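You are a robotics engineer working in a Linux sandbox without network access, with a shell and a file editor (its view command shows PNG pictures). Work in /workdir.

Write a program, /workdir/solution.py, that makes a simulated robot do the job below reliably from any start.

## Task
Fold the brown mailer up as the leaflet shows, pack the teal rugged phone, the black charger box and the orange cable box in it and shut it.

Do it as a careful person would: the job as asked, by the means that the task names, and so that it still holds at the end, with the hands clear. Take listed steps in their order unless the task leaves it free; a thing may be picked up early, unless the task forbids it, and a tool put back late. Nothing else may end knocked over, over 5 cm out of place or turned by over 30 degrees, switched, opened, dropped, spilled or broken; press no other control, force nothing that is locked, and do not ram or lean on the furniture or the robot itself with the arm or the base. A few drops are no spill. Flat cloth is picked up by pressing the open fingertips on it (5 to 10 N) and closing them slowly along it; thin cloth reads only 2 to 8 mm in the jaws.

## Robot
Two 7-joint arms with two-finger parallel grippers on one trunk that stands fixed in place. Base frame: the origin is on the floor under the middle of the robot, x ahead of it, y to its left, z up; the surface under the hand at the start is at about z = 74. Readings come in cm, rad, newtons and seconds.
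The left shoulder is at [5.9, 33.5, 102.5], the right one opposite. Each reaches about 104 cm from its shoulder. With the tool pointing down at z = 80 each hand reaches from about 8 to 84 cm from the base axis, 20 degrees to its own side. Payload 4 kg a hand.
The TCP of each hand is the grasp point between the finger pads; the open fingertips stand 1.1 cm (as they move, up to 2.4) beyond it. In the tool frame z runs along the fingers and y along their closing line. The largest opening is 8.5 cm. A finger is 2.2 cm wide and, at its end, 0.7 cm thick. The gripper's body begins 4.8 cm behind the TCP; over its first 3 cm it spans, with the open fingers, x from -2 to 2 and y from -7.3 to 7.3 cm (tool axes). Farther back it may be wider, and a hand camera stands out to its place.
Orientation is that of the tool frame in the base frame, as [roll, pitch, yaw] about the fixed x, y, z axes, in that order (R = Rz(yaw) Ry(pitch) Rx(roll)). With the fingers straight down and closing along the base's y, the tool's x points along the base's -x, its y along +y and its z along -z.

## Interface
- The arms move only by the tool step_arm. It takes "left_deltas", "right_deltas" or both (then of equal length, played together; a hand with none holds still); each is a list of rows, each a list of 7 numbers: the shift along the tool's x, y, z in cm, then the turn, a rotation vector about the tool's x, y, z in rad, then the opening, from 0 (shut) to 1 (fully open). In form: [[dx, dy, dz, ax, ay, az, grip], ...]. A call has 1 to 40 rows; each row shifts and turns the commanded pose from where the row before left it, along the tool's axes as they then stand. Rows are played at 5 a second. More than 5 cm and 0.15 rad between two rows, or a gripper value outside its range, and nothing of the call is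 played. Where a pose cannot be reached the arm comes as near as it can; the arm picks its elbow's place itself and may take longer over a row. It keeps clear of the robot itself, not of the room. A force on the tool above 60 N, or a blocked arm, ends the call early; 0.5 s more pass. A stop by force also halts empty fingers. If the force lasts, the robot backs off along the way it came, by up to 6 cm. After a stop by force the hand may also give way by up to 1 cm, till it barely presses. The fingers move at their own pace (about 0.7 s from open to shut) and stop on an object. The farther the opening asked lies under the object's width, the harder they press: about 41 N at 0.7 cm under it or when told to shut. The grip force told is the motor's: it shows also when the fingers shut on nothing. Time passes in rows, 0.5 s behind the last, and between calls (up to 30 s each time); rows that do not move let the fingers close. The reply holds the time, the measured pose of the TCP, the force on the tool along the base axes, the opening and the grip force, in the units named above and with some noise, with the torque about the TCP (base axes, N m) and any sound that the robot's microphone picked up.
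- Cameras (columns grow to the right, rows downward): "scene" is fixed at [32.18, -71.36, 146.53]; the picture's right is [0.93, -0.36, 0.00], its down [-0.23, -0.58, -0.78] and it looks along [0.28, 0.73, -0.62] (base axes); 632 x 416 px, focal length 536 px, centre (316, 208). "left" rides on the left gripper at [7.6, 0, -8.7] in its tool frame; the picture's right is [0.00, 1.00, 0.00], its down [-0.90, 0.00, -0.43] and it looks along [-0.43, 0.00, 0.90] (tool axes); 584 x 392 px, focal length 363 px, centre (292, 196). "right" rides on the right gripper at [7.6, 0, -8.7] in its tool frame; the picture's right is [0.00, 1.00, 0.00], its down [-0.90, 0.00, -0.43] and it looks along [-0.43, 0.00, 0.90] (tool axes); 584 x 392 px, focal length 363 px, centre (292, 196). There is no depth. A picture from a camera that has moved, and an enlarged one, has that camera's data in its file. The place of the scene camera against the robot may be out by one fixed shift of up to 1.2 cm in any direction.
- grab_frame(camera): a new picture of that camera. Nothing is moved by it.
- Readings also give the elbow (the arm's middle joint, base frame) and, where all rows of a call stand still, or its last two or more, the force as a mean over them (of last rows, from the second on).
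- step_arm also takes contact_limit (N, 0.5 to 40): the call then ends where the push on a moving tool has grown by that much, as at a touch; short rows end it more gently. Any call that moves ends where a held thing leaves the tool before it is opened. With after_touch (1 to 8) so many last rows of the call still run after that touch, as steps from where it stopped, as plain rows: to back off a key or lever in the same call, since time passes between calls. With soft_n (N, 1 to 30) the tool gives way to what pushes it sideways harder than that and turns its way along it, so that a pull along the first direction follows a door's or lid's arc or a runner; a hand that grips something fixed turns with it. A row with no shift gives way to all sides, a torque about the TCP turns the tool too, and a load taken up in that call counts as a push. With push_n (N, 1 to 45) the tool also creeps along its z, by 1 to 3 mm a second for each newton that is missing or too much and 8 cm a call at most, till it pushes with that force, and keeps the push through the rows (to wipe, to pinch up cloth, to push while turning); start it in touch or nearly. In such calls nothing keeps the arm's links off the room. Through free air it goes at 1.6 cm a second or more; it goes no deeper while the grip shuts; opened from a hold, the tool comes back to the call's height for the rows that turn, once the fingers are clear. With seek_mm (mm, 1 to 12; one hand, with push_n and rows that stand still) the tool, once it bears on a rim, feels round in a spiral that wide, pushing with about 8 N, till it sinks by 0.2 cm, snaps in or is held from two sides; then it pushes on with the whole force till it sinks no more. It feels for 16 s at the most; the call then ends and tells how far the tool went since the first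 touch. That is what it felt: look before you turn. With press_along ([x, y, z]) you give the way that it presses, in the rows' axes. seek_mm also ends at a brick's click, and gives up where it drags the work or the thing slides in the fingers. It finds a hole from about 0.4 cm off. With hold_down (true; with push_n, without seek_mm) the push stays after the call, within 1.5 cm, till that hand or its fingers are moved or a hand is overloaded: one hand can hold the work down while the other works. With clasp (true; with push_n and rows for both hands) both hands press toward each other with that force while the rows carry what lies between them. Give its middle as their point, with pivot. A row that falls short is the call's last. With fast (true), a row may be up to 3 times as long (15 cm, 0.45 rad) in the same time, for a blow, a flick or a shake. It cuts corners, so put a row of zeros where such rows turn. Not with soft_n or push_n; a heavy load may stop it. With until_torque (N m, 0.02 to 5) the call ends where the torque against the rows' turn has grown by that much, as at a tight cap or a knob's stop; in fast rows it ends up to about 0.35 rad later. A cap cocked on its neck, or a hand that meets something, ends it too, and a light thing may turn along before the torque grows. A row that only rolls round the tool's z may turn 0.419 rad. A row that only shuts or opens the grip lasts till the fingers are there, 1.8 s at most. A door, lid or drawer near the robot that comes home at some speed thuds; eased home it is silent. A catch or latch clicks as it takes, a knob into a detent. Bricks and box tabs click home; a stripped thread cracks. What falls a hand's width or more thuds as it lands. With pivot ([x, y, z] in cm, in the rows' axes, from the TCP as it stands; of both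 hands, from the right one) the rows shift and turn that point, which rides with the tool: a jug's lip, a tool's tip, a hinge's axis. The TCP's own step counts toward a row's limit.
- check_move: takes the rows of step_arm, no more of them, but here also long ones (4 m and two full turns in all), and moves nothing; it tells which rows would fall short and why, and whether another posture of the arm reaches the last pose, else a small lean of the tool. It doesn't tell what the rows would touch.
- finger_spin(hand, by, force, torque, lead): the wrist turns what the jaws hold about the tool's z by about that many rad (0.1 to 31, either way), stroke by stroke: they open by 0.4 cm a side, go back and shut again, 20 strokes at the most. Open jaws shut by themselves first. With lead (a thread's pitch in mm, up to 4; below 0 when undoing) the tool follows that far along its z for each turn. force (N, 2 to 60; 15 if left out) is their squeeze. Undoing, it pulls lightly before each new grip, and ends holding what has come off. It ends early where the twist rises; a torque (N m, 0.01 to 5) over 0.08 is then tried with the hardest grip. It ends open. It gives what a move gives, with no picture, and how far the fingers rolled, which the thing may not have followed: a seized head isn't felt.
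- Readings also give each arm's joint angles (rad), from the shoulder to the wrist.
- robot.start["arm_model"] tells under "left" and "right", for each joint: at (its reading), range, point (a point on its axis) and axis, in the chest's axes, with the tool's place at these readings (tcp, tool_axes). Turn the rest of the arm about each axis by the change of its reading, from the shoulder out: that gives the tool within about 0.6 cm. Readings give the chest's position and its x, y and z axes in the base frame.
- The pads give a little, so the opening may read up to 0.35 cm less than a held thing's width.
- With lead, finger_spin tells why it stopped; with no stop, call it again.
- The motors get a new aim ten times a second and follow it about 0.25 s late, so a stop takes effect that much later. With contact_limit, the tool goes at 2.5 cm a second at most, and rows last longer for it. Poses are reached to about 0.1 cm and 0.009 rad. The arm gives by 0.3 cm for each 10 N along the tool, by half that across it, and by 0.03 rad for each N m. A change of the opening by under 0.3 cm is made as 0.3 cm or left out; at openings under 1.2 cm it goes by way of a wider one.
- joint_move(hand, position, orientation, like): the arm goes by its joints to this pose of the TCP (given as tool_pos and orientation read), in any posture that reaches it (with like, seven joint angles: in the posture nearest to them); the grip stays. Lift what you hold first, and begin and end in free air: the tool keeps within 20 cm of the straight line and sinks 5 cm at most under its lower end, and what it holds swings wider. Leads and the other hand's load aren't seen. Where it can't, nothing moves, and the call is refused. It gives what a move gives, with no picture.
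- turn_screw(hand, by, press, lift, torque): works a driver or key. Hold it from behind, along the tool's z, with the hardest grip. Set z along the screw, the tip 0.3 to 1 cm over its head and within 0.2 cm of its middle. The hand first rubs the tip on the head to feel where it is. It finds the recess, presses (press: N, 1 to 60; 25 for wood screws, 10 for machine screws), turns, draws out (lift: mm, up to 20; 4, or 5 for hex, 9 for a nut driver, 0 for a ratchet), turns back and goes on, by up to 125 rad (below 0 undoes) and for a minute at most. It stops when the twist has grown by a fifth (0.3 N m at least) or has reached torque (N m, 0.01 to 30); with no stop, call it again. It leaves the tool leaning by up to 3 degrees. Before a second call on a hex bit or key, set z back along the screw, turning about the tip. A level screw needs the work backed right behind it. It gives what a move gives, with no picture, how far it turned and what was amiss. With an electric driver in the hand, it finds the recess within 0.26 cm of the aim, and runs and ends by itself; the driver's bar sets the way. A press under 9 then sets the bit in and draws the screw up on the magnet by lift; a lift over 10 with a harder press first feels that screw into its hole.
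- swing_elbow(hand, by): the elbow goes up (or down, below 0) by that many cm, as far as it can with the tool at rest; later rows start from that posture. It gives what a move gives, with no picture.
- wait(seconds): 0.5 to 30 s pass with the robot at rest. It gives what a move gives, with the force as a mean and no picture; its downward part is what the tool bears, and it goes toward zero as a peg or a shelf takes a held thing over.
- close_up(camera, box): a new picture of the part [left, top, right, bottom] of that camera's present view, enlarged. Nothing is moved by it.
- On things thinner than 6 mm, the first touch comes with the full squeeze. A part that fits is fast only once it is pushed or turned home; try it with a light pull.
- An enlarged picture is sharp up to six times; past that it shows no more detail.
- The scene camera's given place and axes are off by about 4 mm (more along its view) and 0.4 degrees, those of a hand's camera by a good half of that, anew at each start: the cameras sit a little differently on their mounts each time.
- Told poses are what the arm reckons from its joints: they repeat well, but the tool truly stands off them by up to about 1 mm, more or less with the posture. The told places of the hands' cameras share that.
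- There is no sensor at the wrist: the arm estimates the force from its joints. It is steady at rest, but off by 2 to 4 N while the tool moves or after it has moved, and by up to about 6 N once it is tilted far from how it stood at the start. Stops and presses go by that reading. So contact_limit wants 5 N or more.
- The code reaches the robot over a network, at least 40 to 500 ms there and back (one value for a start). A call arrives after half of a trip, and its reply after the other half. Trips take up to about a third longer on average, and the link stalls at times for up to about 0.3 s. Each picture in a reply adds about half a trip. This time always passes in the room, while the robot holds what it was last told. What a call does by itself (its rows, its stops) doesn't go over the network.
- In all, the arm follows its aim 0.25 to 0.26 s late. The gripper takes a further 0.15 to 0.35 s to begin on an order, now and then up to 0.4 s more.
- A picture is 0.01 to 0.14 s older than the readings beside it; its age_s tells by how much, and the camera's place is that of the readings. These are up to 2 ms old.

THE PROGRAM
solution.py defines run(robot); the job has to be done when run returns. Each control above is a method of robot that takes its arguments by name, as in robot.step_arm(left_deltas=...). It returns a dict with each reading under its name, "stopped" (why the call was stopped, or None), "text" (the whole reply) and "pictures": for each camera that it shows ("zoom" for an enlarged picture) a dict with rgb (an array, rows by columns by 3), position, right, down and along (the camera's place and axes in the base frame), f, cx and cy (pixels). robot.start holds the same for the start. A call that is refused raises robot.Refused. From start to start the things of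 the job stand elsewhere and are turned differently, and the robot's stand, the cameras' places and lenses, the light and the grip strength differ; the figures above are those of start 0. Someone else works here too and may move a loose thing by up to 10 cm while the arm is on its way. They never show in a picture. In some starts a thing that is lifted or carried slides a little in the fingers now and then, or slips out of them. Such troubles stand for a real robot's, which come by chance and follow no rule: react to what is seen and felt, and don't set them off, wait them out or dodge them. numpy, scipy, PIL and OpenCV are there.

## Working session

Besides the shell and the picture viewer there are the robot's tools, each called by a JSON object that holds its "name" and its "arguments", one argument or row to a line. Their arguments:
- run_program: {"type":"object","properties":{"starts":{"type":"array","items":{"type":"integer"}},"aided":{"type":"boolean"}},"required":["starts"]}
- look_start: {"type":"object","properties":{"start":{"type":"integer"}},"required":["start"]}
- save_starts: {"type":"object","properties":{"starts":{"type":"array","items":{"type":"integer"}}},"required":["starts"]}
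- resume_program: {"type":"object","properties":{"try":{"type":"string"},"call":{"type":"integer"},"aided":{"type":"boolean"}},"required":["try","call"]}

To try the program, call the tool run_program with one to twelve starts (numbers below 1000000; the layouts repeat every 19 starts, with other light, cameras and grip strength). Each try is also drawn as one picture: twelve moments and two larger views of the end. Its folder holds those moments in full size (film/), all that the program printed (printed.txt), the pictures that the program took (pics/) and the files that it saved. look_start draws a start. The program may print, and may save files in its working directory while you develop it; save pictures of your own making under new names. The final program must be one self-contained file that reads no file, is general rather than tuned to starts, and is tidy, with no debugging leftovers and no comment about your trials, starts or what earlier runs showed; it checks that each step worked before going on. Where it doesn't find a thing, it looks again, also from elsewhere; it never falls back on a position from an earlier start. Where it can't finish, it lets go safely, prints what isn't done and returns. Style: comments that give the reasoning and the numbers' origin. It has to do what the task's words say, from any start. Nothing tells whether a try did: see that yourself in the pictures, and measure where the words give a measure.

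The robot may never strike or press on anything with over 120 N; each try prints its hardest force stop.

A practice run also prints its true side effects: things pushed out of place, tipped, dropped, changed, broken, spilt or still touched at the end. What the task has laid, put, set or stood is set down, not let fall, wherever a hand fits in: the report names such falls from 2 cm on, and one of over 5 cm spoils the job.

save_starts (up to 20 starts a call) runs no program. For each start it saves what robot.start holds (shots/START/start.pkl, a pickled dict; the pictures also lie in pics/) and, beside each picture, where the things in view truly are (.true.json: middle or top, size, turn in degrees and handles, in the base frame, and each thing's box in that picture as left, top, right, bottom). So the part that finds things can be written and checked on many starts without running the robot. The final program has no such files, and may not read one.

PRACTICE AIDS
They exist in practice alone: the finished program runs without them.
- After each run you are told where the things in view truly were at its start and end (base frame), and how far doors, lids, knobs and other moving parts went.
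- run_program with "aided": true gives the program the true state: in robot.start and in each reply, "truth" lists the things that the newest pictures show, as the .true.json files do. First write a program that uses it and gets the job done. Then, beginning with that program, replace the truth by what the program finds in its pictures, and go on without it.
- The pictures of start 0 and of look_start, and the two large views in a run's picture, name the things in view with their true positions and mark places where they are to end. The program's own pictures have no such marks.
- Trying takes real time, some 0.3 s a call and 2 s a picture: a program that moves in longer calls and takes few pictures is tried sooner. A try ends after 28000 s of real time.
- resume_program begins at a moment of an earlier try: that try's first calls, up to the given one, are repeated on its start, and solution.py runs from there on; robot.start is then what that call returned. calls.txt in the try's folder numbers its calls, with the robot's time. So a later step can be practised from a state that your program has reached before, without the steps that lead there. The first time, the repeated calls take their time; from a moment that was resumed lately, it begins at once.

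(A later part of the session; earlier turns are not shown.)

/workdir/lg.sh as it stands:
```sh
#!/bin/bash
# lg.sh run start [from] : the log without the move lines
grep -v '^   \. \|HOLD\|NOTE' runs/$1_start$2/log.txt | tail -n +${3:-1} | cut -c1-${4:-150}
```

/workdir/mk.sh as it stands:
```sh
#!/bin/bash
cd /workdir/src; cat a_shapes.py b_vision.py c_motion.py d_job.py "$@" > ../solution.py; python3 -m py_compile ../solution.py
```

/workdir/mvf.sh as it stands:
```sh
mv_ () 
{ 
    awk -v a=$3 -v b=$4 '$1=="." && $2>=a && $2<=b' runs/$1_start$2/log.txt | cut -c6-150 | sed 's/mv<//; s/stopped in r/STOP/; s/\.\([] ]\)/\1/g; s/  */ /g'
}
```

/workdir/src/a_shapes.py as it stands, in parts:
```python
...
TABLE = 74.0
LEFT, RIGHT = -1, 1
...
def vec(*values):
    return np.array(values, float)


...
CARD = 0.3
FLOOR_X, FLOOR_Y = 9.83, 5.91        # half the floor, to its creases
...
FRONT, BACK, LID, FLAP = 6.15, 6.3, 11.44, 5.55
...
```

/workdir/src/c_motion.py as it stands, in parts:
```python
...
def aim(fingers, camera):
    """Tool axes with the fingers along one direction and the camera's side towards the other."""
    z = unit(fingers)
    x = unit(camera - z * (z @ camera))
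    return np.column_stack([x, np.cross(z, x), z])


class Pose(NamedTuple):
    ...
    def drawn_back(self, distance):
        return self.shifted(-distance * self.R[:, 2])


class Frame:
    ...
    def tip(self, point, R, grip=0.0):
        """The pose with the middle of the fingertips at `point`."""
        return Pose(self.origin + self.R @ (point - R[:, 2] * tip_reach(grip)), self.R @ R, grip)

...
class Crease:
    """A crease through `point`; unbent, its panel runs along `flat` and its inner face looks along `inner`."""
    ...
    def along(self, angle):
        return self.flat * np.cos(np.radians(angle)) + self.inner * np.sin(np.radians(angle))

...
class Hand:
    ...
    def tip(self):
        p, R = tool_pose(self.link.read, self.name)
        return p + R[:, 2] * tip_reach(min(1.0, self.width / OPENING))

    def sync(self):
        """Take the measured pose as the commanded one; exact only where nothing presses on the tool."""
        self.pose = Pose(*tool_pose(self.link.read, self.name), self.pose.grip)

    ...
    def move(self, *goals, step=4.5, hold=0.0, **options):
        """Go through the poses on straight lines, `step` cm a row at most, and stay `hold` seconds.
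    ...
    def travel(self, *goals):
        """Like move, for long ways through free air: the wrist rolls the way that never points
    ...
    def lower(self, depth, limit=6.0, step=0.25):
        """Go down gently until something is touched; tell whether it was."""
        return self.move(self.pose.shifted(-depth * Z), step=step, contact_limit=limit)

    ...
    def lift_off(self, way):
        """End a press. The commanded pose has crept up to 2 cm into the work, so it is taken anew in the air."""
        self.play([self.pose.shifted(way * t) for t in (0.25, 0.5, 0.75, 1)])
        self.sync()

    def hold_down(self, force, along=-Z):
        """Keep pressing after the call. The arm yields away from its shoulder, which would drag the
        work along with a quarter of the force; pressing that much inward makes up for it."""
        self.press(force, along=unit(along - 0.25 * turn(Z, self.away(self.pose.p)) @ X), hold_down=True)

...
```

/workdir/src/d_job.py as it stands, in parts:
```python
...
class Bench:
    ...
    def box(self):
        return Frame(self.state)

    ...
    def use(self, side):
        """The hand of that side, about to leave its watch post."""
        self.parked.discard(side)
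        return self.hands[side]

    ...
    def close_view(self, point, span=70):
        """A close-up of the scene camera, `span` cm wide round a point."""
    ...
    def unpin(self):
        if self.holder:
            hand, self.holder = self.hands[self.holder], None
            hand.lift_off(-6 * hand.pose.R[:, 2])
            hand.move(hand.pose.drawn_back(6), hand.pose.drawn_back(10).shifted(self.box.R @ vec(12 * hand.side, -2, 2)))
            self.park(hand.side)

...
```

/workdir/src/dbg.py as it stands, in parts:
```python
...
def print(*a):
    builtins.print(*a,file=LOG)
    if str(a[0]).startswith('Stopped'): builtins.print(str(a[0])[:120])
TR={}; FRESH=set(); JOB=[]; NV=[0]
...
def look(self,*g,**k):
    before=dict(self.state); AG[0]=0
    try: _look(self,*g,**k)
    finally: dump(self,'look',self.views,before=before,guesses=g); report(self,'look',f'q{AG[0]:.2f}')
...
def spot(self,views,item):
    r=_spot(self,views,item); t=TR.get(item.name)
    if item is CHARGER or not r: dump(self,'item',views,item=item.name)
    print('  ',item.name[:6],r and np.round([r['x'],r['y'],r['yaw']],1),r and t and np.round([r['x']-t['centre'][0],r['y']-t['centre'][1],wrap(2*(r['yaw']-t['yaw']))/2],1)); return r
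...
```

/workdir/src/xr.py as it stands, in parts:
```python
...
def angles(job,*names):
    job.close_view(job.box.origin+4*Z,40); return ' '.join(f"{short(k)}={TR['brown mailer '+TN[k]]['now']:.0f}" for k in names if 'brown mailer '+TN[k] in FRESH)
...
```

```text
truly, at the end (base frame, cm): brown mailer left wall top middle [48.7, 5.3, 80.4], turned to 90.9 degrees (shut 90.0, open 0.0); brown mailer right wall top middle [50.1, -13.7, 80.4], turned to 92.6 degrees (shut 90.0, open 0.0); black cased phone middle [62.6, 42.5, 79.7], turned -90.0 degrees; blue narrow plug middle [43.2, 40.3, 74.4], turned -90.0 degrees; brown mailer right outer wall middle [50.1, -14.0, 77.3], turned to 89.6 degrees (shut 90.0, open 0.0); brown mailer left outer wall middle [48.6, 5.6, 77.3], turned to 89.6 degrees (shut 90.0, open 0.0); brown mailer left lid wing middle [48.8, 4.5, 77.9], turned to 89.0 degrees (shut 90.0, open 0.0); brown mailer right lid wing middle [50.2, -12.9, 77.9], turned to 89.0 degrees (shut 90.0, open 0.0); brown mailer left inner wall middle [48.7, 4.9, 77.3], turned to 88.4 degrees (shut 90.0, open 0.0); brown mailer right inner wall middle [50.1, -13.3, 77.3], turned to 86.7 degrees (shut 90.0, open 0.0); blue wide plug middle [43.2, 44.7, 74.4], turned -90.0 degrees; blue usb cable middle [35.1, 42.5, 74.2]; white cased phone middle [62.6, 51.5, 79.7], turned -90.0 degrees; yellow narrow plug middle [43.2, 50.1, 74.4], turned -90.0 degrees; brown mailer lid middle [49.5, -4.2, 80.2], turned to 91.5 degrees (shut 90.0, open 0.0); brown mailer back wall middle [55.2, -3.8, 77.3], turned to 90.8 degrees (shut 90.0, open 0.0)
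truly, parts that move: brown mailer right inner wall turns from 90 (shut) to 0 (open) degrees: 0 at the start, 0 to 101.5 on the way, 86.7 at the end; brown mailer right wall top turns from 90 (shut) to 0 (open) degrees: 0 at the start, -0.2 to 98.2 on the way, 92.6 at the end; brown mailer right outer wall turns from 90 (shut) to 0 (open) degrees: -0 at the start, -0.1 to 90.4 on the way, 89.6 at the end; brown mailer right front ear turns from 90 (shut) to 0 (open) degrees: -0 at the start, -27.9 to 167.8 on the way, 89.5 at the end; brown mailer right back ear turns from 90 (shut) to 0 (open) degrees: -0 at the start, -27.8 to 150.4 on the way, 89.5 at the end; brown mailer left lid wing turns from 90 (shut) to 0 (open) degrees: 0 at the start, 0 to 153.9 on the way, 89 at the end; brown mailer left back ear turns from 90 (shut) to 0 (open) degrees: 0 at the start, -30.5 to 155.8 on the way, 89.5 at the end; brown mailer lid turns from 90 (shut) to 0 (open) degrees: -0 at the start, -3.6 to 91.5 on the way, 91.5 at the end

start 27: the program ran to its end; ended at 687 s after 332 calls; force stops 0; side effects: none; picture: runs/047_start27/film.png
truly, at the start (base frame, cm): brown mailer middle [40.3, 2.3, 74.1], turned -84.0 degrees; teal rugged phone middle [67.1, 31.1, 74.8], turned 102.0 degrees; brown mailer inside top [40.7, 2.4, 74.3], turned -84.0 degrees; black charger box middle [60.1, -19.8, 75.3], turned 26.0 degrees; orange cable box middle [55.7, -29.5, 74.9], turned -41.0 degrees; brown mailer left back ear middle [48.0, 15.3, 74.1], turned to 0.0 degrees (shut 90.0, open 0.0); brown mailer left lid wing middle [57.1, 15.1, 74.1], turned to 0.0 degrees (shut 90.0, open 0.0); brown mailer back wall middle [49.4, 3.2, 74.1], turned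 to -0.0 degrees (shut 90.0, open 0.0); brown mailer left outer wall middle [39.0, 15.3, 74.1], turned to -0.0 degrees (shut 90.0, open 0.0); brown mailer lid middle [58.2, 4.1, 74.1], turned to -0.0 degrees (shut 90.0, open 0.0); brown mailer left wall top middle [38.7, 18.7, 74.1], turned to 0.0 degrees (shut 90.0, open 0.0); brown mailer left inner wall middle [38.3, 22.1, 74.1], turned to 0.0 degrees (shut 90.0, open 0.0); brown mailer right inner wall middle [42.4, -17.5, 74.1], turned to 0.0 degrees (shut 90.0, open 0.0); brown mailer right wall top middle [42.0, -14.1, 74.1], turned to 0.0 degrees (shut 90.0, open 0.0); brown mailer tuck flap middle [66.7, 5.0, 74.1], turned to 0.0 degrees (shut 90.0, open 0.0); brown mailer right back ear middle [50.4, -8.8, 74.1], turned to -0.0 degrees (shut 90.0, open 0.0)
truly, at the end (base frame, cm): brown mailer right wall top middle [48.3, -7.4, 80.4], turned to 91.8 degrees (shut 90.0, open 0.0); brown mailer left wall top middle [46.7, 11.6, 80.4], turned to 91.7 degrees (shut 90.0, open 0.0); brown mailer right outer wall middle [48.3, -7.7, 77.3], turned to 89.6 degrees (shut 90.0, open 0.0); brown mailer left outer wall middle [46.7, 11.9, 77.3], turned to 89.6 degrees (shut 90.0, open 0.0); brown mailer right lid wing middle [48.3, -6.6, 77.9], turned to 89.0 degrees (shut 90.0, open 0.0); brown mailer left lid wing middle [46.9, 10.8, 77.9], turned to 89.0 degrees (shut 90.0, open 0.0); brown mailer right inner wall middle [48.3, -7.0, 77.3], turned to 87.5 degrees (shut 90.0, open 0.0); brown mailer left inner wall middle [46.7, 11.2, 77.3], turned to 87.7 degrees (shut 90.0, open 0.0); blue narrow plug middle [48.2, 50.3, 74.4], turned -90.0 degrees; blue usb cable middle [40.1, 52.5, 74.2]; blue wide plug middle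 [48.2, 54.7, 74.4], turned -90.0 degrees; black cased phone middle [67.6, 52.5, 79.7], turned -90.0 degrees; brown mailer lid middle [47.6, 2.1, 80.2], turned to 91.5 degrees (shut 90.0, open 0.0); powerbank middle [52.0, -57.0, 75.5], turned -90.0 degrees; powerbank lid middle [41.0, -55.0, 75.2], turned -87.0 degrees; brown mailer front wall middle [41.6, 1.6, 77.3], turned to 89.3 degrees (shut 90.0, open 0.0)
truly, parts that move: brown mailer left back ear turns from 90 (shut) to 0 (open) degrees: 0 at the start, -27.8 to 158.1 on the way, 89.5 at the end; brown mailer left lid wing turns from 90 (shut) to 0 (open) degrees: 0 at the start, -0.5 to 153.6 on the way, 89 at the end; brown mailer back wall turns from 90 (shut) to 0 (open) degrees: -0 at the start, -0 to 148.1 on the way, 90.8 at the end; brown mailer left outer wall turns from 90 (shut) to 0 (open) degrees: -0 at the start, -0.1 to 90.4 on the way, 89.6 at the end; brown mailer lid turns from 90 (shut) to 0 (open) degrees: -0 at the start, -4.1 to 91.5 on the way, 91.5 at the end; brown mailer left wall top turns from 90 (shut) to 0 (open) degrees: 0 at the start, -0.2 to 98.4 on the way, 91.7 at the end; brown mailer left inner wall turns from 90 (shut) to 0 (open) degrees: 0 at the start, 0 to 108.6 on the way, 87.7 at the end; brown mailer right inner wall turns from 90 (shut) to 0 (open) degrees: 0 at the start, 0 to 109.7 on the way, 87.5 at the end

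start 29: the program ran to its end; ended at 799 s after 412 calls; force stops 2, the hardest at 60 N; side effects: none; picture: runs/047_start29/film.png
truly, at the start (base frame, cm): brown mailer middle [52.5, 14.4, 74.1], turned 150.0 degrees; teal rugged phone middle [65.9, 36.0, 74.8], turned 46.0 degrees; brown mailer inside top [52.3, 14.1, 74.3], turned 150.0 degrees; black charger box middle [69.8, -15.9, 75.3], turned -175.0 degrees; orange cable box middle [43.6, -23.2, 74.9], turned -140.0 degrees; brown mailer left lid wing middle [53.1, -6.7, 74.1], turned to 0.0 degrees (shut 90.0, open 0.0); brown mailer tuck flap middle [39.3, -8.5, 74.1], turned to -0.0 degrees (shut 90.0, open 0.0); brown mailer lid middle [43.6, -1.1, 74.1], turned to -0.0 degrees (shut 90.0, open 0.0); brown mailer left back ear middle [58.6, 0.6, 74.1], turned to 0.0 degrees (shut 90.0, open 0.0); brown mailer right front ear middle [46.5, 28.2, 74.1], turned to -0.0 degrees (shut 90.0, open 0.0); brown mailer right outer wall middle [41.3, 20.9, 74.1], turned to -0.0 degrees (shut 90.0, open 0.0); brown mailer front wall middle [57.0, 22.2, 74.1], turned to 0.0 degrees (shut 90.0, open 0.0); brown mailer right wall top middle [38.3, 22.7, 74.1], turned to 0.0 degrees (shut 90.0, open 0.0); brown mailer back wall middle [48.0, 6.6, 74.1], turned to -0.0 degrees (shut 90.0, open 0.0); brown mailer right inner wall middle [35.3, 24.4, 74.1], turned to 0.0 degrees (shut 90.0, open 0.0); brown mailer right back ear middle [37.6, 12.7, 74.1], turned to -0.0 degrees (shut 90.0, open 0.0)
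truly, at the end (base frame, cm): brown mailer left wall top middle [49.6, 17.4, 80.4], turned to 92.5 degrees (shut 90.0, open 0.0); brown mailer right wall top middle [49.8, -1.6, 80.5], turned to 88.7 degrees (shut 90.0, open 0.0); blue narrow plug middle [48.2, 50.3, 74.4], turned -90.0 degrees; brown mailer left outer wall middle [49.6, 17.8, 77.3], turned to 89.6 degrees (shut 90.0, open 0.0); brown mailer right outer wall middle [49.8, -1.9, 77.3], turned to 89.6 degrees (shut 90.0, open 0.0); brown mailer left lid wing middle [49.7, 16.6, 77.9], turned to 89.0 degrees (shut 90.0, open 0.0); blue wide plug middle [48.2, 54.7, 74.4], turned -90.0 degrees; black cased phone middle [67.6, 52.5, 79.7], turned -90.0 degrees; brown mailer left inner wall middle [49.6, 17.0, 77.3], turned to 86.8 degrees (shut 90.0, open 0.0); brown mailer right lid wing middle [49.9, -0.8, 77.9], turned to 90.3 degrees (shut 90.0, open 0.0); brown mailer right inner wall middle [49.8, -1.2, 77.4], turned to 90.7 degrees (shut 90.0, open 0.0); blue usb cable middle [40.1, 52.5, 74.2]; yellow narrow plug middle [48.2, 60.1, 74.4], turned -90.0 degrees; white cased phone middle [67.6, 61.5, 79.7], turned -90.0 degrees; brown mailer lid middle [49.8, 7.9, 80.2], turned to 91.5 degrees (shut 90.0, open 0.0); yellow usb cable middle [40.1, 62.3, 74.2]
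truly, parts that move: brown mailer left lid wing turns from 90 (shut) to 0 (open) degrees: 0 at the start, 0 to 154.6 on the way, 89 at the end; brown mailer tuck flap turns from 90 (shut) to 0 (open) degrees: -0 at the start, -0 to 112.4 on the way, 88.1 at the end; brown mailer lid turns from 90 (shut) to 0 (open) degrees: -0 at the start, -6.4 to 91.5 on the way, 91.5 at the end; brown mailer left back ear turns from 90 (shut) to 0 (open) degrees: 0 at the start, -25.3 to 154.9 on the way, 89.5 at the end; brown mailer right front ear turns from 90 (shut) to 0 (open) degrees: -0 at the start, -31 to 155.9 on the way, 89.5 at the end; brown mailer right outer wall turns from 90 (shut) to 0 (open) degrees: -0 at the start, -0 to 90.4 on the way, 89.6 at the end; brown mailer front wall turns from 90 (shut) to 0 (open) degrees: 0 at the start, -0.3 to 147.8 on the way, 89.3 at the end; brown mailer right wall top turns from 90 (shut) to 0 (open) degrees: 0 at the start, -0.1 to 98.9 on the way, 88.7 at the end

start 30: the program ran to its end; ended at 815 s after 394 calls; force stops 0; side effects: none; picture: runs/047_start30/film.png
truly, at the start (base frame, cm): brown mailer middle [42.1, -6.5, 74.1], turned -112.0 degrees; teal rugged phone middle [58.3, 23.7, 74.8], turned -68.0 degrees; brown mailer inside top [42.5, -6.6, 74.3], turned -112.0 degrees; black charger box middle [45.4, -41.9, 75.3], turned 58.0 degrees; orange cable box middle [58.8, -32.8, 74.9], turned 110.0 degrees; brown mailer left front ear middle [38.5, 8.1, 74.1], turned to -0.0 degrees (shut 90.0, open 0.0); brown mailer front wall middle [33.8, -3.1, 74.1], turned to 0.0 degrees (shut 90.0, open 0.0); brown mailer left outer wall middle [47.1, 5.6, 74.1], turned to -0.0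 degrees (shut 90.0, open 0.0); brown mailer right lid wing middle [54.6, -23.5, 74.1], turned to 0.0 degrees (shut 90.0, open 0.0); brown mailer left wall top middle [48.4, 8.8, 74.1], turned to -0.0 degrees (shut 90.0, open 0.0); brown mailer right back ear middle [45.8, -21.1, 74.1], turned to -0.0 degrees (shut 90.0, open 0.0); brown mailer right inner wall middle [34.6, -24.9, 74.1], turned to 0.0 degrees (shut 90.0, open 0.0); brown mailer left inner wall middle [49.7, 12.0, 74.1], turned to 0.0 degrees (shut 90.0, open 0.0); brown mailer right wall top middle [35.9, -21.7, 74.1], turned to 0.0 degrees (shut 90.0, open 0.0); powerbank middle [47.0, -67.0, 75.5], turned -90.0 degrees; brown mailer left back ear middle [55.0, 1.4, 74.1], turned to 0.0 degrees (shut 90.0, open 0.0)
truly, at the end (base frame, cm): black cased phone middle [62.6, 42.5, 79.7], turned -90.0 degrees; blue narrow plug middle [43.2, 40.3, 74.4], turned -90.0 degrees; brown mailer left wall top middle [49.3, 9.5, 80.4], turned to 92.4 degrees (shut 90.0, open 0.0); brown mailer right wall top middle [49.4, -9.5, 80.5], turned to 90.4 degrees (shut 90.0, open 0.0); blue wide plug middle [43.2, 44.7, 74.4], turned -90.0 degrees; brown mailer left outer wall middle [49.3, 9.8, 77.3], turned to 89.6 degrees (shut 90.0, open 0.0); brown mailer right outer wall middle [49.4, -9.9, 77.3], turned to 89.6 degrees (shut 90.0, open 0.0); brown mailer left lid wing middle [49.4, 8.7, 77.9], turned to 89.0 degrees (shut 90.0, open 0.0); brown mailer right lid wing middle [49.5, -8.8, 77.9], turned to 89.0 degrees (shut 90.0, open 0.0); brown mailer left inner wall middle [49.3, 9.1, 77.3], turned to 86.9 degrees (shut 90.0, open 0.0); brown mailer right inner wall middle [49.4, -9.2, 77.3], turned to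 89.0 degrees (shut 90.0, open 0.0); blue usb cable middle [35.1, 42.5, 74.2]; white cased phone middle [62.6, 51.5, 79.7], turned -90.0 degrees; yellow narrow plug middle [43.2, 50.1, 74.4], turned -90.0 degrees; yellow wide plug middle [43.2, 54.5, 74.4], turned -90.0 degrees; brown mailer lid middle [49.4, 0.0, 80.2], turned to 91.5 degrees (shut 90.0, open 0.0)
truly, parts that move: brown mailer left front ear turns from 90 (shut) to 0 (open) degrees: -0 at the start, -27.9 to 161.9 on the way, 89.5 at the end; brown mailer front wall turns from 90 (shut) to 0 (open) degrees: 0 at the start, 0 to 147.1 on the way, 89.3 at the end; brown mailer left outer wall turns from 90 (shut) to 0 (open) degrees: -0 at the start, -0.1 to 90.4 on the way, 89.6 at the end; brown mailer right lid wing turns from 90 (shut) to 0 (open) degrees: 0 at the start, 0 to 154.7 on the way, 89 at the end; brown mailer left wall top turns from 90 (shut) to 0 (open) degrees: -0 at the start, -0.2 to 98.5 on the way, 92.4 at the end; brown mailer right back ear turns from 90 (shut) to 0 (open) degrees: -0 at the start, -30.3 to 156.5 on the way, 89.5 at the end; brown mailer right inner wall turns from 90 (shut) to 0 (open) degrees: 0 at the start, 0 to 104.4 on the way, 89 at the end; brown mailer left inner wall turns from 90 (shut) to 0 (open) degrees: 0 at the start, 0 to 101 on the way, 86.9 at the end

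start 31: the program ran to its end; ended at 734 s after 381 calls; force stops 0; side effects: none; picture: runs/047_start31/film.png
truly, at the start (base frame, cm): brown mailer middle [60.1, -0.2, 74.1], turned 133.0 degrees; teal rugged phone middle [57.9, 33.8, 74.8], turned -49.0 degrees; brown mailer inside top [59.8, -0.5, 74.3], turned 133.0 degrees; black charger box middle [40.7, -30.0, 75.3], turned 83.0 degrees; orange cable box middle [65.6, -31.0, 74.9], turned -25.0 degrees; brown mailer right wall top middle [48.8, 11.8, 74.1], turned to 0.0 degrees (shut 90.0, open 0.0); brown mailer right inner wall middle [46.4, 14.3, 74.1], turned to 0.0 degrees (shut 90.0, open 0.0); brown mailer right front ear middle [58.3, 14.7, 74.1], turned to -0.0 degrees (shut 90.0, open 0.0); brown mailer right outer wall middle [51.2, 9.2, 74.1], turned to -0.0 degrees (shut 90.0, open 0.0); brown mailer right back ear middle [45.3, 2.5, 74.1], turned to 0.0 degrees (shut 90.0, open 0.0); brown mailer front wall middle [66.6, 5.9, 74.1], turned to 0.0 degrees (shut 90.0, open 0.0); brown mailer back wall middle [53.5, -6.4, 74.1], turned to -0.0 degrees (shut 90.0, open 0.0); brown mailer right lid wing middle [39.4, -4.5, 74.1], turned to 0.0 degrees (shut 90.0, open 0.0); brown mailer tuck flap middle [40.8, -18.4, 74.1], turned to -0.0 degrees (shut 90.0, open 0.0); brown mailer lid middle [47.0, -12.5, 74.1], turned to -0.0 degrees (shut 90.0, open 0.0); brown mailer left lid wing middle [54.5, -20.6, 74.1], turned to 0.0 degrees (shut 90.0, open 0.0)
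truly, at the end (base frame, cm): brown mailer middle [49.2, -0.4, 74.1], turned -91.0 degrees; brown mailer right wall top middle [49.2, -9.9, 80.4], turned to 92.2 degrees (shut 90.0, open 0.0); brown mailer left wall top middle [49.3, 9.1, 80.4], turned to 92.3 degrees (shut 90.0, open 0.0); blue narrow plug middle [48.2, 45.3, 74.4], turned -90.0 degrees; brown mailer right outer wall middle [49.2, -10.2, 77.3], turned to 89.6 degrees (shut 90.0, open 0.0); brown mailer left outer wall middle [49.3, 9.5, 77.3], turned to 89.6 degrees (shut 90.0, open 0.0); brown mailer right lid wing middle [49.3, -9.1, 77.9], turned to 89.0 degrees (shut 90.0, open 0.0); brown mailer right inner wall middle [49.2, -9.5, 77.3], turned to 87.2 degrees (shut 90.0, open 0.0); brown mailer left lid wing middle [49.4, 8.4, 77.9], turned to 89.0 degrees (shut 90.0, open 0.0); brown mailer left inner wall middle [49.3, 8.8, 77.3], turned to 87.0 degrees (shut 90.0, open 0.0); blue wide plug middle [48.2, 49.7, 74.4], turned -90.0 degrees; black cased phone middle [67.6, 47.5, 79.7], turned -90.0 degrees; blue usb cable middle [40.1, 47.5, 74.2]; brown mailer lid middle [49.3, -0.4, 80.2], turned to 91.5 degrees (shut 90.0, open 0.0); yellow narrow plug middle [48.2, 55.1, 74.4], turned -90.0 degrees; brown mailer back wall middle [55.1, -0.4, 77.3], turned to 90.8 degrees (shut 90.0, open 0.0)
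truly, parts that move: brown mailer right wall top turns from 90 (shut) to 0 (open) degrees: 0 at the start, -0.1 to 98.6 on the way, 92.2 at the end; brown mailer right inner wall turns from 90 (shut) to 0 (open) degrees: 0 at the start, 0 to 108.5 on the way, 87.2 at the end; brown mailer right front ear turns from 90 (shut) to 0 (open) degrees: -0 at the start, -27.9 to 164 on the way, 89.5 at the end; brown mailer right outer wall turns from 90 (shut) to 0 (open) degrees: -0 at the start, -0.1 to 90.4 on the way, 89.6 at the end; brown mailer right back ear turns from 90 (shut) to 0 (open) degrees: 0 at the start, -29.8 to 155.3 on the way, 89.5 at the end; brown mailer front wall turns from 90 (shut) to 0 (open) degrees: 0 at the start, -0.3 to 146.9 on the way, 89.3 at the end; brown mailer back wall turns from 90 (shut) to 0 (open) degrees: -0 at the start, -0 to 148.1 on the way, 90.8 at the end; brown mailer right lid wing turns from 90 (shut) to 0 (open) degrees: 0 at the start, 0 to 154.6 on the way, 89 at the end

start 33: the program ran to its end; ended at 681 s after 357 calls; force stops 0; side effects: none; picture: runs/047_start33/film.png
truly, at the start (base frame, cm): brown mailer middle [48.8, -16.0, 74.1], turned -87.0 degrees; teal rugged phone middle [63.7, 30.4, 74.8], turned -93.0 degrees; brown mailer inside top [49.2, -15.9, 74.3], turned -87.0 degrees; black charger box middle [36.1, -42.6, 75.3], turned 18.0 degrees; orange cable box middle [62.0, -43.0, 74.9], turned 86.0 degrees; brown mailer right inner wall middle [49.9, -35.8, 74.1], turned to 0.0 degrees (shut 90.0, open 0.0); brown mailer right wall top middle [49.7, -32.4, 74.1], turned to 0.0 degrees (shut 90.0, open 0.0); brown mailer right outer wall middle [49.5, -28.9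, 74.1], turned to -0.0 degrees (shut 90.0, open 0.0); powerbank middle [52.0, -67.0, 75.5], turned -90.0 degrees; brown mailer right front ear middle [40.6, -28.6, 74.1], turned to -0.0 degrees (shut 90.0, open 0.0); powerbank lid middle [41.0, -65.0, 75.2], turned -87.0 degrees; brown mailer right back ear middle [58.4, -27.5, 74.1], turned to 0.0 degrees (shut 90.0, open 0.0); cell clamp middle [52.0, -68.7, 75.5], turned -90.0 degrees; green cell middle [53.4, -68.7, 75.1], turned -90.0 degrees; brown mailer left back ear middle [57.0, -3.3, 74.1], turned to 0.0 degrees (shut 90.0, open 0.0); brown mailer left wall top middle [47.9, 0.5, 74.1], turned to -0.0 degrees (shut 90.0, open 0.0)
truly, at the end (base frame, cm): brown mailer left wall top middle [49.9, 7.6, 80.4], turned to 92.0 degrees (shut 90.0, open 0.0); brown mailer right wall top middle [49.2, -11.5, 80.4], turned to 92.6 degrees (shut 90.0, open 0.0); blue narrow plug middle [48.2, 40.3, 74.4], turned -90.0 degrees; brown mailer left outer wall middle [50.0, 7.9, 77.3], turned to 89.6 degrees (shut 90.0, open 0.0); brown mailer right outer wall middle [49.2, -11.8, 77.3], turned to 89.6 degrees (shut 90.0, open 0.0); blue wide plug middle [48.2, 44.7, 74.4], turned -90.0 degrees; brown mailer left lid wing middle [50.0, 6.8, 77.9], turned to 89.1 degrees (shut 90.0, open 0.0); brown mailer right lid wing middle [49.4, -10.7, 77.9], turned to 89.3 degrees (shut 90.0, open 0.0); black cased phone middle [67.6, 42.5, 79.7], turned -90.0 degrees; brown mailer left inner wall middle [49.9, 7.2, 77.3], turned to 87.4 degrees (shut 90.0, open 0.0); brown mailer right inner wall middle [49.2, -11.1, 77.3], turned to 86.8 degrees (shut 90.0, open 0.0); blue usb cable middle [40.1, 42.5, 74.2]; yellow narrow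 plug middle [48.2, 50.1, 74.4], turned -90.0 degrees; white cased phone middle [67.6, 51.5, 79.7], turned -90.0 degrees; brown mailer lid middle [49.7, -1.9, 80.2], turned to 91.5 degrees (shut 90.0, open 0.0); yellow usb cable middle [40.1, 52.3, 74.2]
truly, parts that move: brown mailer right inner wall turns from 90 (shut) to 0 (open) degrees: 0 at the start, 0 to 106.9 on the way, 86.8 at the end; brown mailer right wall top turns from 90 (shut) to 0 (open) degrees: 0 at the start, -0.3 to 98.8 on the way, 92.6 at the end; brown mailer right outer wall turns from 90 (shut) to 0 (open) degrees: -0 at the start, -0.1 to 90.4 on the way, 89.6 at the end; brown mailer right front ear turns from 90 (shut) to 0 (open) degrees: -0 at the start, -27.9 to 163.3 on the way, 89.5 at the end; brown mailer right back ear turns from 90 (shut) to 0 (open) degrees: 0 at the start, -26.2 to 154.8 on the way, 89.5 at the end; brown mailer left back ear turns from 90 (shut) to 0 (open) degrees: 0 at the start, -29.1 to 157.3 on the way, 89.5 at the end; brown mailer left wall top turns from 90 (shut) to 0 (open) degrees: -0 at the start, -0.2 to 98 on the way, 92 at the end; brown mailer back wall turns from 90 (shut) to 0 (open) degrees: -0 at the start, -0 to 147.1 on the way, 90.8 at the end

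start 35: the program ran to its end; ended at 824 s after 376 calls; force stops 0; side effects: none; picture: runs/047_start35/film.png
truly, at the start (base frame, cm): brown mailer middle [41.4, 8.6, 74.1], turned -98.0 degrees; teal rugged phone middle [56.1, 34.4, 74.8], turned -107.0 degrees; brown mailer inside top [41.8, 8.5, 74.3], turned -98.0 degrees; black charger box middle [65.7, -16.9, 75.3], turned -84.0 degrees; orange cable box middle [37.8, -25.9, 74.9], turned 179.0 degrees; brown mailer left back ear middle [51.9, 19.4, 74.1], turned to 0.0 degrees (shut 90.0, open 0.0); brown mailer left inner wall middle [44.0, 28.3, 74.1], turned to 0.0 degrees (shut 90.0, open 0.0); brown mailer left wall top middle [43.6, 24.9, 74.1], turned to 0.0 degrees (shut 90.0, open 0.0); brown mailer left lid wing middle [60.7, 17.1, 74.1], turned to 0.0 degrees (shut 90.0, open 0.0); brown mailer left outer wall middle [43.1, 21.5, 74.1], turned to -0.0 degrees (shut 90.0, open 0.0); brown mailer right inner wall middle [38.8, -11.2, 74.1], turned to 0.0 degrees (shut 90.0, open 0.0); black cased phone middle [62.6, 52.5, 79.7], turned -90.0 degrees; brown mailer right back ear middle [48.7, -4.6, 74.1], turned to -0.0 degrees (shut 90.0, open 0.0); brown mailer right wall top middle [39.2, -7.8, 74.1], turned to 0.0 degrees (shut 90.0, open 0.0); brown mailer right lid wing middle [57.8, -4.7, 74.1], turned to 0.0 degrees (shut 90.0, open 0.0); brown mailer right outer wall middle [39.7, -4.3, 74.1], turned to -0.0 degrees (shut 90.0, open 0.0)
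truly, at the end (base frame, cm): brown mailer right wall top middle [49.7, -4.4, 80.4], turned to 92.1 degrees (shut 90.0, open 0.0); brown mailer left wall top middle [49.9, 14.7, 80.4], turned to 92.4 degrees (shut 90.0, open 0.0); black cased phone middle [62.6, 52.5, 79.7], turned -90.0 degrees; brown mailer right outer wall middle [49.7, -4.7, 77.3], turned to 89.6 degrees (shut 90.0, open 0.0); blue narrow plug middle [43.2, 50.3, 74.4], turned -90.0 degrees; brown mailer left outer wall middle [49.9, 15.0, 77.3], turned to 89.6 degrees (shut 90.0, open 0.0); brown mailer right lid wing middle [49.8, -3.6, 77.9], turned to 89.2 degrees (shut 90.0, open 0.0); brown mailer right inner wall middle [49.7, -4.0, 77.3], turned to 87.3 degrees (shut 90.0, open 0.0); brown mailer left lid wing middle [50.0, 13.9, 77.9], turned to 89.3 degrees (shut 90.0, open 0.0); brown mailer left inner wall middle [49.9, 14.3, 77.3], turned to 87.0 degrees (shut 90.0, open 0.0); blue wide plug middle [43.2, 54.7, 74.4], turned -90.0 degrees; blue usb cable middle [35.1, 52.5, 74.2]; white cased phone middle [62.6, 61.5, 79.7], turned -90.0 degrees; brown mailer lid middle [49.8, 5.2, 80.2], turned to 91.5 degrees (shut 90.0, open 0.0); yellow narrow plug middle [43.2, 60.1, 74.4], turned -90.0 degrees; brown mailer back wall middle [55.6, 5.1, 77.3], turned to 90.8 degrees (shut 90.0, open 0.0)
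truly, parts that move: brown mailer left back ear turns from 90 (shut) to 0 (open) degrees: 0 at the start, -26.6 to 157.5 on the way, 89.5 at the end; brown mailer left inner wall turns from 90 (shut) to 0 (open) degrees: 0 at the start, 0 to 107.6 on the way, 87 at the end; brown mailer left wall top turns from 90 (shut) to 0 (open) degrees: 0 at the start, -0.2 to 98.5 on the way, 92.4 at the end; brown mailer left lid wing turns from 90 (shut) to 0 (open) degrees: 0 at the start, -0.9 to 155 on the way, 89.3 at the end; brown mailer left outer wall turns from 90 (shut) to 0 (open) degrees: -0 at the start, -0.1 to 90.4 on the way, 89.6 at the end; brown mailer right inner wall turns from 90 (shut) to 0 (open) degrees: 0 at the start, 0 to 109.6 on the way, 87.3 at the end; brown mailer right back ear turns from 90 (shut) to 0 (open) degrees: -0 at the start, -29.3 to 159 on the way, 89.5 at the end; brown mailer right wall top turns from 90 (shut) to 0 (open) degrees: 0 at the start, -0.2 to 98.9 on the way, 92.1 at the end
```

```bash
cd /workdir; cat > sm.sh <<'E'
#!/bin/bash
# sm.sh RUN : the messages of each start
for d in runs/$1_start*; do echo "== ${d##*_start}"; if [ -f $d/log.txt ]; then grep -v '^   \|^#' $d/log.txt; else cat $d/printed.txt; fi | cut -c1-${2:-170}; done
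E
chmod +x sm.sh; ./sm.sh 047
```

```text
== 19
packing the orange cable box: the orange cable box slipped out
== 20
== 23
folding up the front wall: the right hand was stopped: stopped in row 2 (left hand): the force on the tool passed its limit at 60 N (the readings are from after the stop)
== 24
== 25
== 26
packing the teal rugged phone: the teal rugged phone slipped out
packing the black charger box: the black charger box slipped out
== 27
== 29
folding up the front wall: the right hand was stopped: stopped in row 3 (left hand): the force on the tool passed its limit at 60 N (the readings are from after the stop)
folding up the front wall: the right hand was stopped: stopped in row 2 (left hand): the force on the tool passed its limit at 60 N (the readings are from after the stop)
== 30
packing the black charger box: the black charger box slipped out
== 31
== 33
packing the teal rugged phone: a finger came down on the teal rugged phone
== 35
packing the black charger box: the black charger box slipped out
```

```bash
cd /workdir && . ./mvf.sh; for s in 23 29; do echo == $s; grep -B2 -A1 "NOTE.*60 N" runs/047_start$s/log.txt | grep -v NOTE | cut -c1-140; done; for s in 19 26 30 35; do echo == $s; grep -B4 "slipped out" runs/047_start$s/log.txt | grep -v NOTE| cut -c1-120; done; echo == 33; grep -B8 -A40 "came down" runs/047_start33/log.txt | grep -v 'NOTE\|jump\|grip\|scan' | cut -c1-120 | head -34
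```

```text
== 23
   . 55 t106 mv<lift_edge L[-2.1  3.   0.6] F[-0.  6. 29.] w0.00 R[ 3.  -9.3  0.3] F[  3. -18.   5.] w5.36 
   . 56 t107 mv<lift_edge L[-2.1  3.1  0.7] F[-2. -1.  2.] w0.00 R[ 3.  -9.2  0.2] F[-0.  1.  2.] w5.09 stopped in r
folding up the front wall: the right hand was stopped: stopped in row 2 (left hand): the force on the tool passed its limit at 60 N (the rea
== 29
   . 71 t151 mv<lift_edge L[-2.   3.1  0.6] F[ 0.  5. 30.] w0.00 R[ 3.  -9.4  0.3] F[  5. -16.   4.] w5.60 
   . 72 t152 mv<lift_edge L[-2.1  3.2  0.7] F[-2. -3.  3.] w0.00 R[ 3.1 -9.1  0.3] F[ 2.  1. -2.] w5.16 stopped in r
folding up the front wall: the right hand was stopped: stopped in row 3 (left hand): the force on the tool passed its limit at 60 N (the rea
--
   . 95 t192 mv<lift_edge L[-1.9  3.   0.6] F[ 2.  4. 31.] w0.00 R[ 3.  -9.4  0.3] F[  5. -17.   4.] w5.64 
   . 96 t192 mv<lift_edge L[-2.   3.1  0.7] F[-1.  0.  1.] w0.00 R[ 3.1 -9.2  0.3] F[2. 2. 1.] w5.16 stopped in r
folding up the front wall: the right hand was stopped: stopped in row 2 (left hand): the force on the tool passed its limit at 60 N (the rea
== 19
   . 247 t522 mv<grip R[35.2 26.6  0.4] F[1. 0. 0.] w3.96 
   . 248 t523 mv<pick R[35.2 24.6  8.9] F[1. 1. 0.] w3.96 
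   . 249 t526 mv<pack R[28.9  9.4  8.8] F[2. 2. 0.] w3.01 stopped in r
packing the orange cable box: the orange cable box slipped out
== 26
   . 216 t435 mv<grip L[-33.6  -6.    0.6] F[ 1. -0.  1.] w5.80 
   . 217 t436 mv<pick L[-33.6  -8.    9.1] F[ 0. -1. -2.] w5.80 
   . 218 t440 mv<pack L[-27.7  -6.3   8.9] F[-0. -2. -1.] w4.82 stopped in r
packing the teal rugged phone: the teal rugged phone slipped out
--
   . 267 t502 mv<pick R[35.2 -5.3  5.1] F[ 1. -1.  0.] w6.73 
   . 268 t504 mv<pick R[35.3 -5.1  1.2] F[ 1. -1. -1.] w6.73 
   . 269 t507 mv<grip R[35.3 -5.1  0.7] F[ 1. -1. -1.] w4.21 
   . 270 t508 mv<pick R[35.3 -7.1  9.1] F[ 0. -0. -2.] w3.53 
packing the black charger box: the black charger box slipped out
== 30
   . 255 t539 mv<grip R[42.1 -3.7  0.6] F[0. 1. 2.] w4.20 
   . 256 t540 mv<pick R[42.1 -5.8  9. ] F[ 1.  2. -0.] w4.20 
   . 257 t544 mv<pack R[34.4 -5.4  9. ] F[-1.  0.  0.] w3.19 stopped in r
packing the black charger box: the black charger box slipped out
== 35
   . 237 t536 mv<pick R[21.8 17.   1.1] F[0. 1. 0.] w6.71 
   . 238 t538 mv<grip R[21.8 17.   0.6] F[0. 1. 1.] w4.24 
   . 239 t540 mv<pick R[24.1 15.   9. ] F[0. 1. 1.] w3.25 stopped in r
packing the black charger box: the black charger box slipped out
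== 33
   . 192 t400 mv<pick L[-33.2  13.8  14.4] F[ 1. -1. -0.] w8.50 
   hover teal r q0.95 [ 0.3  0.1 -0.2] None
   . 194 t401 mv<pick L[-33.5  14.    6.4] F[ 1.  1. -0.] w8.50 
   hover teal r q0.60 [-2.8  2.3  0.2] None
   . 196 t403 mv<pick L[-35.6  11.1   5.4] F[-0.  0.  0.] w8.50 
   . 197 t404 mv<pick L[-35.7  11.1   4.9] F[ 1. -0.  0.] w8.50 stopped in r
packing the teal rugged phone: a finger came down on the teal rugged phone
   . 199 t407 mv<clear_hands L[-35.6  11.1  11.9] F[-0. -0. -1.] w8.50 
   . 200 t408 mv<clear_hands L[-43.7  11.1  21.9] F[0. 0. 0.] w8.50 
#204 t412 look (48.4 -2.0 -92) q0.92
#207 t412 look (48.4 -2.0 -92) q0.92
   teal r [57.  33.4 86.4] None
   . 217 t432 mv<pick L[-35.7   7.3  14.4] F[ 0. -0. -1.] w8.50 
   hover teal r q1.00 [0.2 0.1 0.4] None
   . 219 t433 mv<pick L[-35.8   7.5   6.5] F[ 0. -1. -1.] w8.50 
   hover teal r q0.98 [ 0.   0.  -0.1] None
   . 221 t435 mv<pick L[-35.7   7.6   5.4] F[-2.  1.  0.] w8.50 
   . 222 t437 mv<pick L[-35.8   7.6   1.5] F[ 1. -0.  1.] w8.50 
   . 224 t440 mv<pick L[-35.9   5.6   9.2] F[-1.  1. -1.] w5.81 
   . 225 t444 mv<pack L[-23.1  -5.    9.3] F[-0.  2. -2.] w5.81 
#227 t444 look (48.5 -1.9 -92) q0.96
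   . 228 t447 mv<pack L[ 0.1 -4.   9.1] F[-0. -0. -2.] w5.81 
   . 229 t448 mv<pack L[-0.  -0.2  3.3] F[ 0. -0. -2.] w5.81 
   . 230 t451 mv<lower L[-0.  -0.2  1.9] F[ 1. -0.  2.] w5.81 stopped in r
#232 t451 look (49.0 -1.9 -93) q0.95
   . 233 t453 mv<pack L[ 0.  -0.8  2.2] F[1. 0. 0.] w6.44 
   . 234 t454 mv<pack L[ 0.1 -0.8  7.1] F[1. 0. 0.] w6.44 
   . 235 t456 mv<pack L[-22.   -6.3  15.2] F[ 0. -1.  0.] w6.44 
#240 t460 look (49.1 -1.9 -93) q0.92
   . 241 t463 mv<pick R[ 41.1 -10.8  14.1] F[-3.  1. -0.] w6.72 
   hover black  q0.68 [-0.2 -0.1  2.7] None
   . 243 t464 mv<pick R[ 41.3 -11.    6.1] F[-0.  1. -1.] w6.72 
   hover black  q0.85 [ 0.  -0.  -0.2] None
   . 245 t466 mv<pick R[ 41.3 -11.    5.1] F[-1.  1.  0.] w6.72 
```

```bash
cd /workdir && cat > ends.py <<'E'
"""ends.py RUN : for each start, the open packed box (hand camera picture before the wings) and the end"""
import sys,glob,json,re
import numpy as np
from PIL import Image,ImageDraw
run=sys.argv[1]; ds=sorted(glob.glob(f'runs/{run}_start*'),key=lambda d:int(d.split('start')[1]))
W=Image.new('RGB',(1500,250*((len(ds)+2)//3)))
for i,d in enumerate(ds):
    zs=sorted(glob.glob(d+'/pics/*_zoom.png'),key=lambda f:int(f.split('/')[-1].split('_')[0]))
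    for j,z in enumerate((zs[-5],zs[-1])):
        n=int(z.split('/')[-1].split('_')[0])
        c=[f for k in (1,2) for f in glob.glob(f'{d}/pics/{n-k:03d}_*.png') if 'zoom' not in f]
        im=Image.open(c[0] if c else z).convert('RGB'); w,h=im.size
        im=im.crop((w//2-150,0,w//2+150,300)).resize((250,250)).rotate(180)
        ImageDraw.Draw(im).text((4,4),d.split('start')[1],fill='yellow'); W.paste(im,(500*(i%3)+250*j,250*(i//3)))
W.save('/tmp/m.png')
E
python3 ends.py 047; ls runs/047_start19/pics | tail -8
```

```text
385_zoom.json
385_zoom.png
406_left.json
406_left.png
407_right.json
407_right.png
408_zoom.json
408_zoom.png
```

View /tmp/m.png

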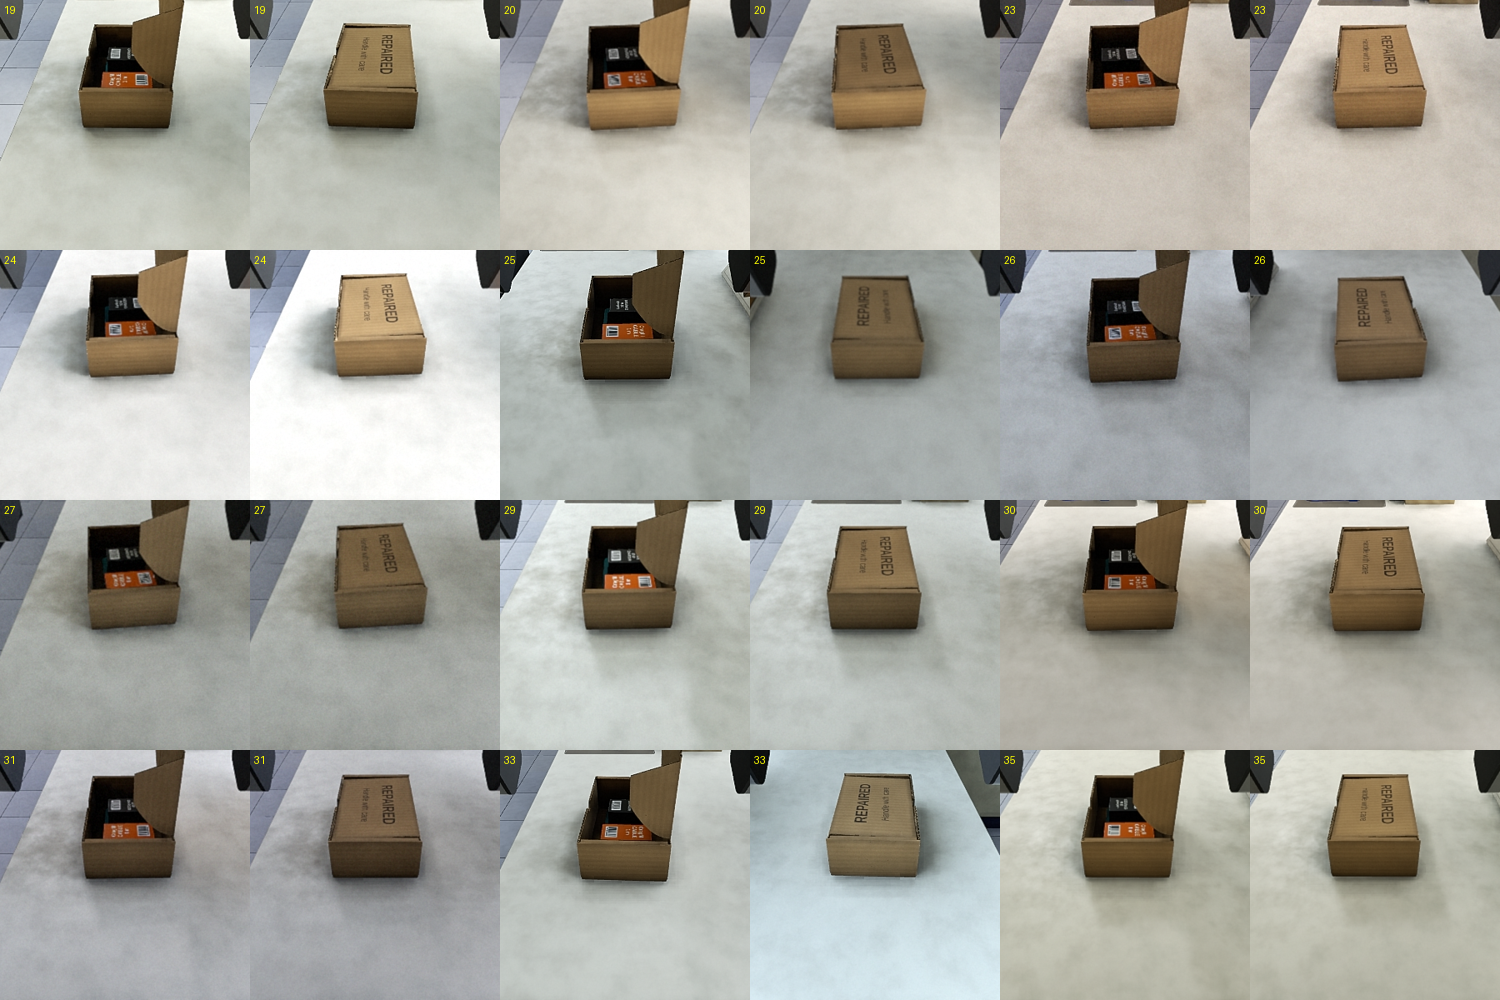

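```bash
cd /workdir
python3 res.py 047 29 61; ./lg.sh 047 29 | head -12; cat > src/x3.py <<'E'

def main(job):
    s=RIGHT; side=LEFT
    def pin(y=3,lean=.38,roll=0,force=38,brace=.3):
        job.unpin(); job.look() if not job.parked^{LEFT,RIGHT} else None
        hand=job.use(side); spot=job.box.tip(vec(2*side,y,1.4),aim(vec(-lean*side,roll,-1),side*X))
        hand.travel(spot.drawn_back(8)); hand.move(spot); hand.lower(1.6); hand.hold_down(force,job.box.R@(-Z-brace*Y))
    def off():
        h=job.hands[side]; h.lift_off(-5*h.pose.R[:,2])
    def lift(overlap=1.5,slow=False):
        hand=job.use(s); crease=Crease((3*s,-FLOOR_Y,CARD/2),-Y); R=aim(-Z-.12*crease.flat,-s*X); length=FRONT
        pad=lambda a,r,h: job.box.pad(crease.point*(1,1,0)+r*crease.along(a)+h*Z,R,.6,crease.flat)
        if hand.tip[2]>TABLE+6: hand.travel(pad(0,length+.8,9))
        hand.move(pad(0,length+.7,.6)); hand.lower(1.2,limit=5,step=.2)
        table=.6+(hand.pose.p-pad(0,length,.6).p)[2]; r=length-overlap; tag='press'
        try:
            hand.move(pad(0,r,table-.12),step=.2 if slow else .6); tag='lift'
            hand.move(*[pad(a,r,table+.6*np.sin(np.radians(a))) for a in ((1,2,3,4,5,6,7,8,9,10) if slow else (3,6,10))]); tag='out'
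            F=(job.box.R.T@hand.force).round(0)
            hand.move(pad(0,length+.8,1.5)); return f'ok{F[1:]}'
        except Snag: hand.sync(); hand.move(pad(0,length+.8,1.5)); return 'STOP-'+tag
    for name,pk,lk in (('base',{},{}),('slow',{},dict(slow=True)),('y0',dict(y=-1),{}),('corner',dict(roll=.15),{}),('upright',dict(lean=.2),{}),('ov1',{},dict(overlap=1.0))):
        out=[]; on=False
        for i in range(5):
            if not on: pin(**pk); on=True
            job.close_view(job.box.origin,50); m=TR['brown mailer']; job.state.update(x=m['centre'][0],y=m['centre'][1],yaw=m['yaw'])
            out.append(lift(**lk))
            if 'STOP' in out[-1]: job.hands[side].sync(); off(); on=False
        if on: off()
        print('X',name,*out,round(job.state['x'],1),angles(job,'front'))
E
./mk.sh dbg.py xr.py x3.py
```

```text
61 {'x': 46.87, 'y': 7.89, 'yaw': 268.95}
   teal r [66.2 35.6 45.6] None
   black  [ 69.8 -16.    6.3] None
   orange [ 43.7 -23.3  39.5] None
#13 t42 survey (52.8 14.2 150) [30.8  0. ]
#29 t73 look (49.5 13.7 203) q0.97
#45 t105 look (46.5 9.0 261) q0.98
#61 t131 look (46.9 7.9 269) q0.99
#67 t138 look (46.9 7.9 269) q0.97
folding up the front wall: the right hand was stopped: stopped in row 3 (left hand): the force on the tool passed its limit at 60 N (the readings are 
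#85 t172 look (47.3 7.9 271) q0.98
#91 t179 look (47.3 8.0 270) q0.97
folding up the front wall: the right hand was stopped: stopped in row 2 (left hand): the force on the tool passed its limit at 60 N (the readings are 
```

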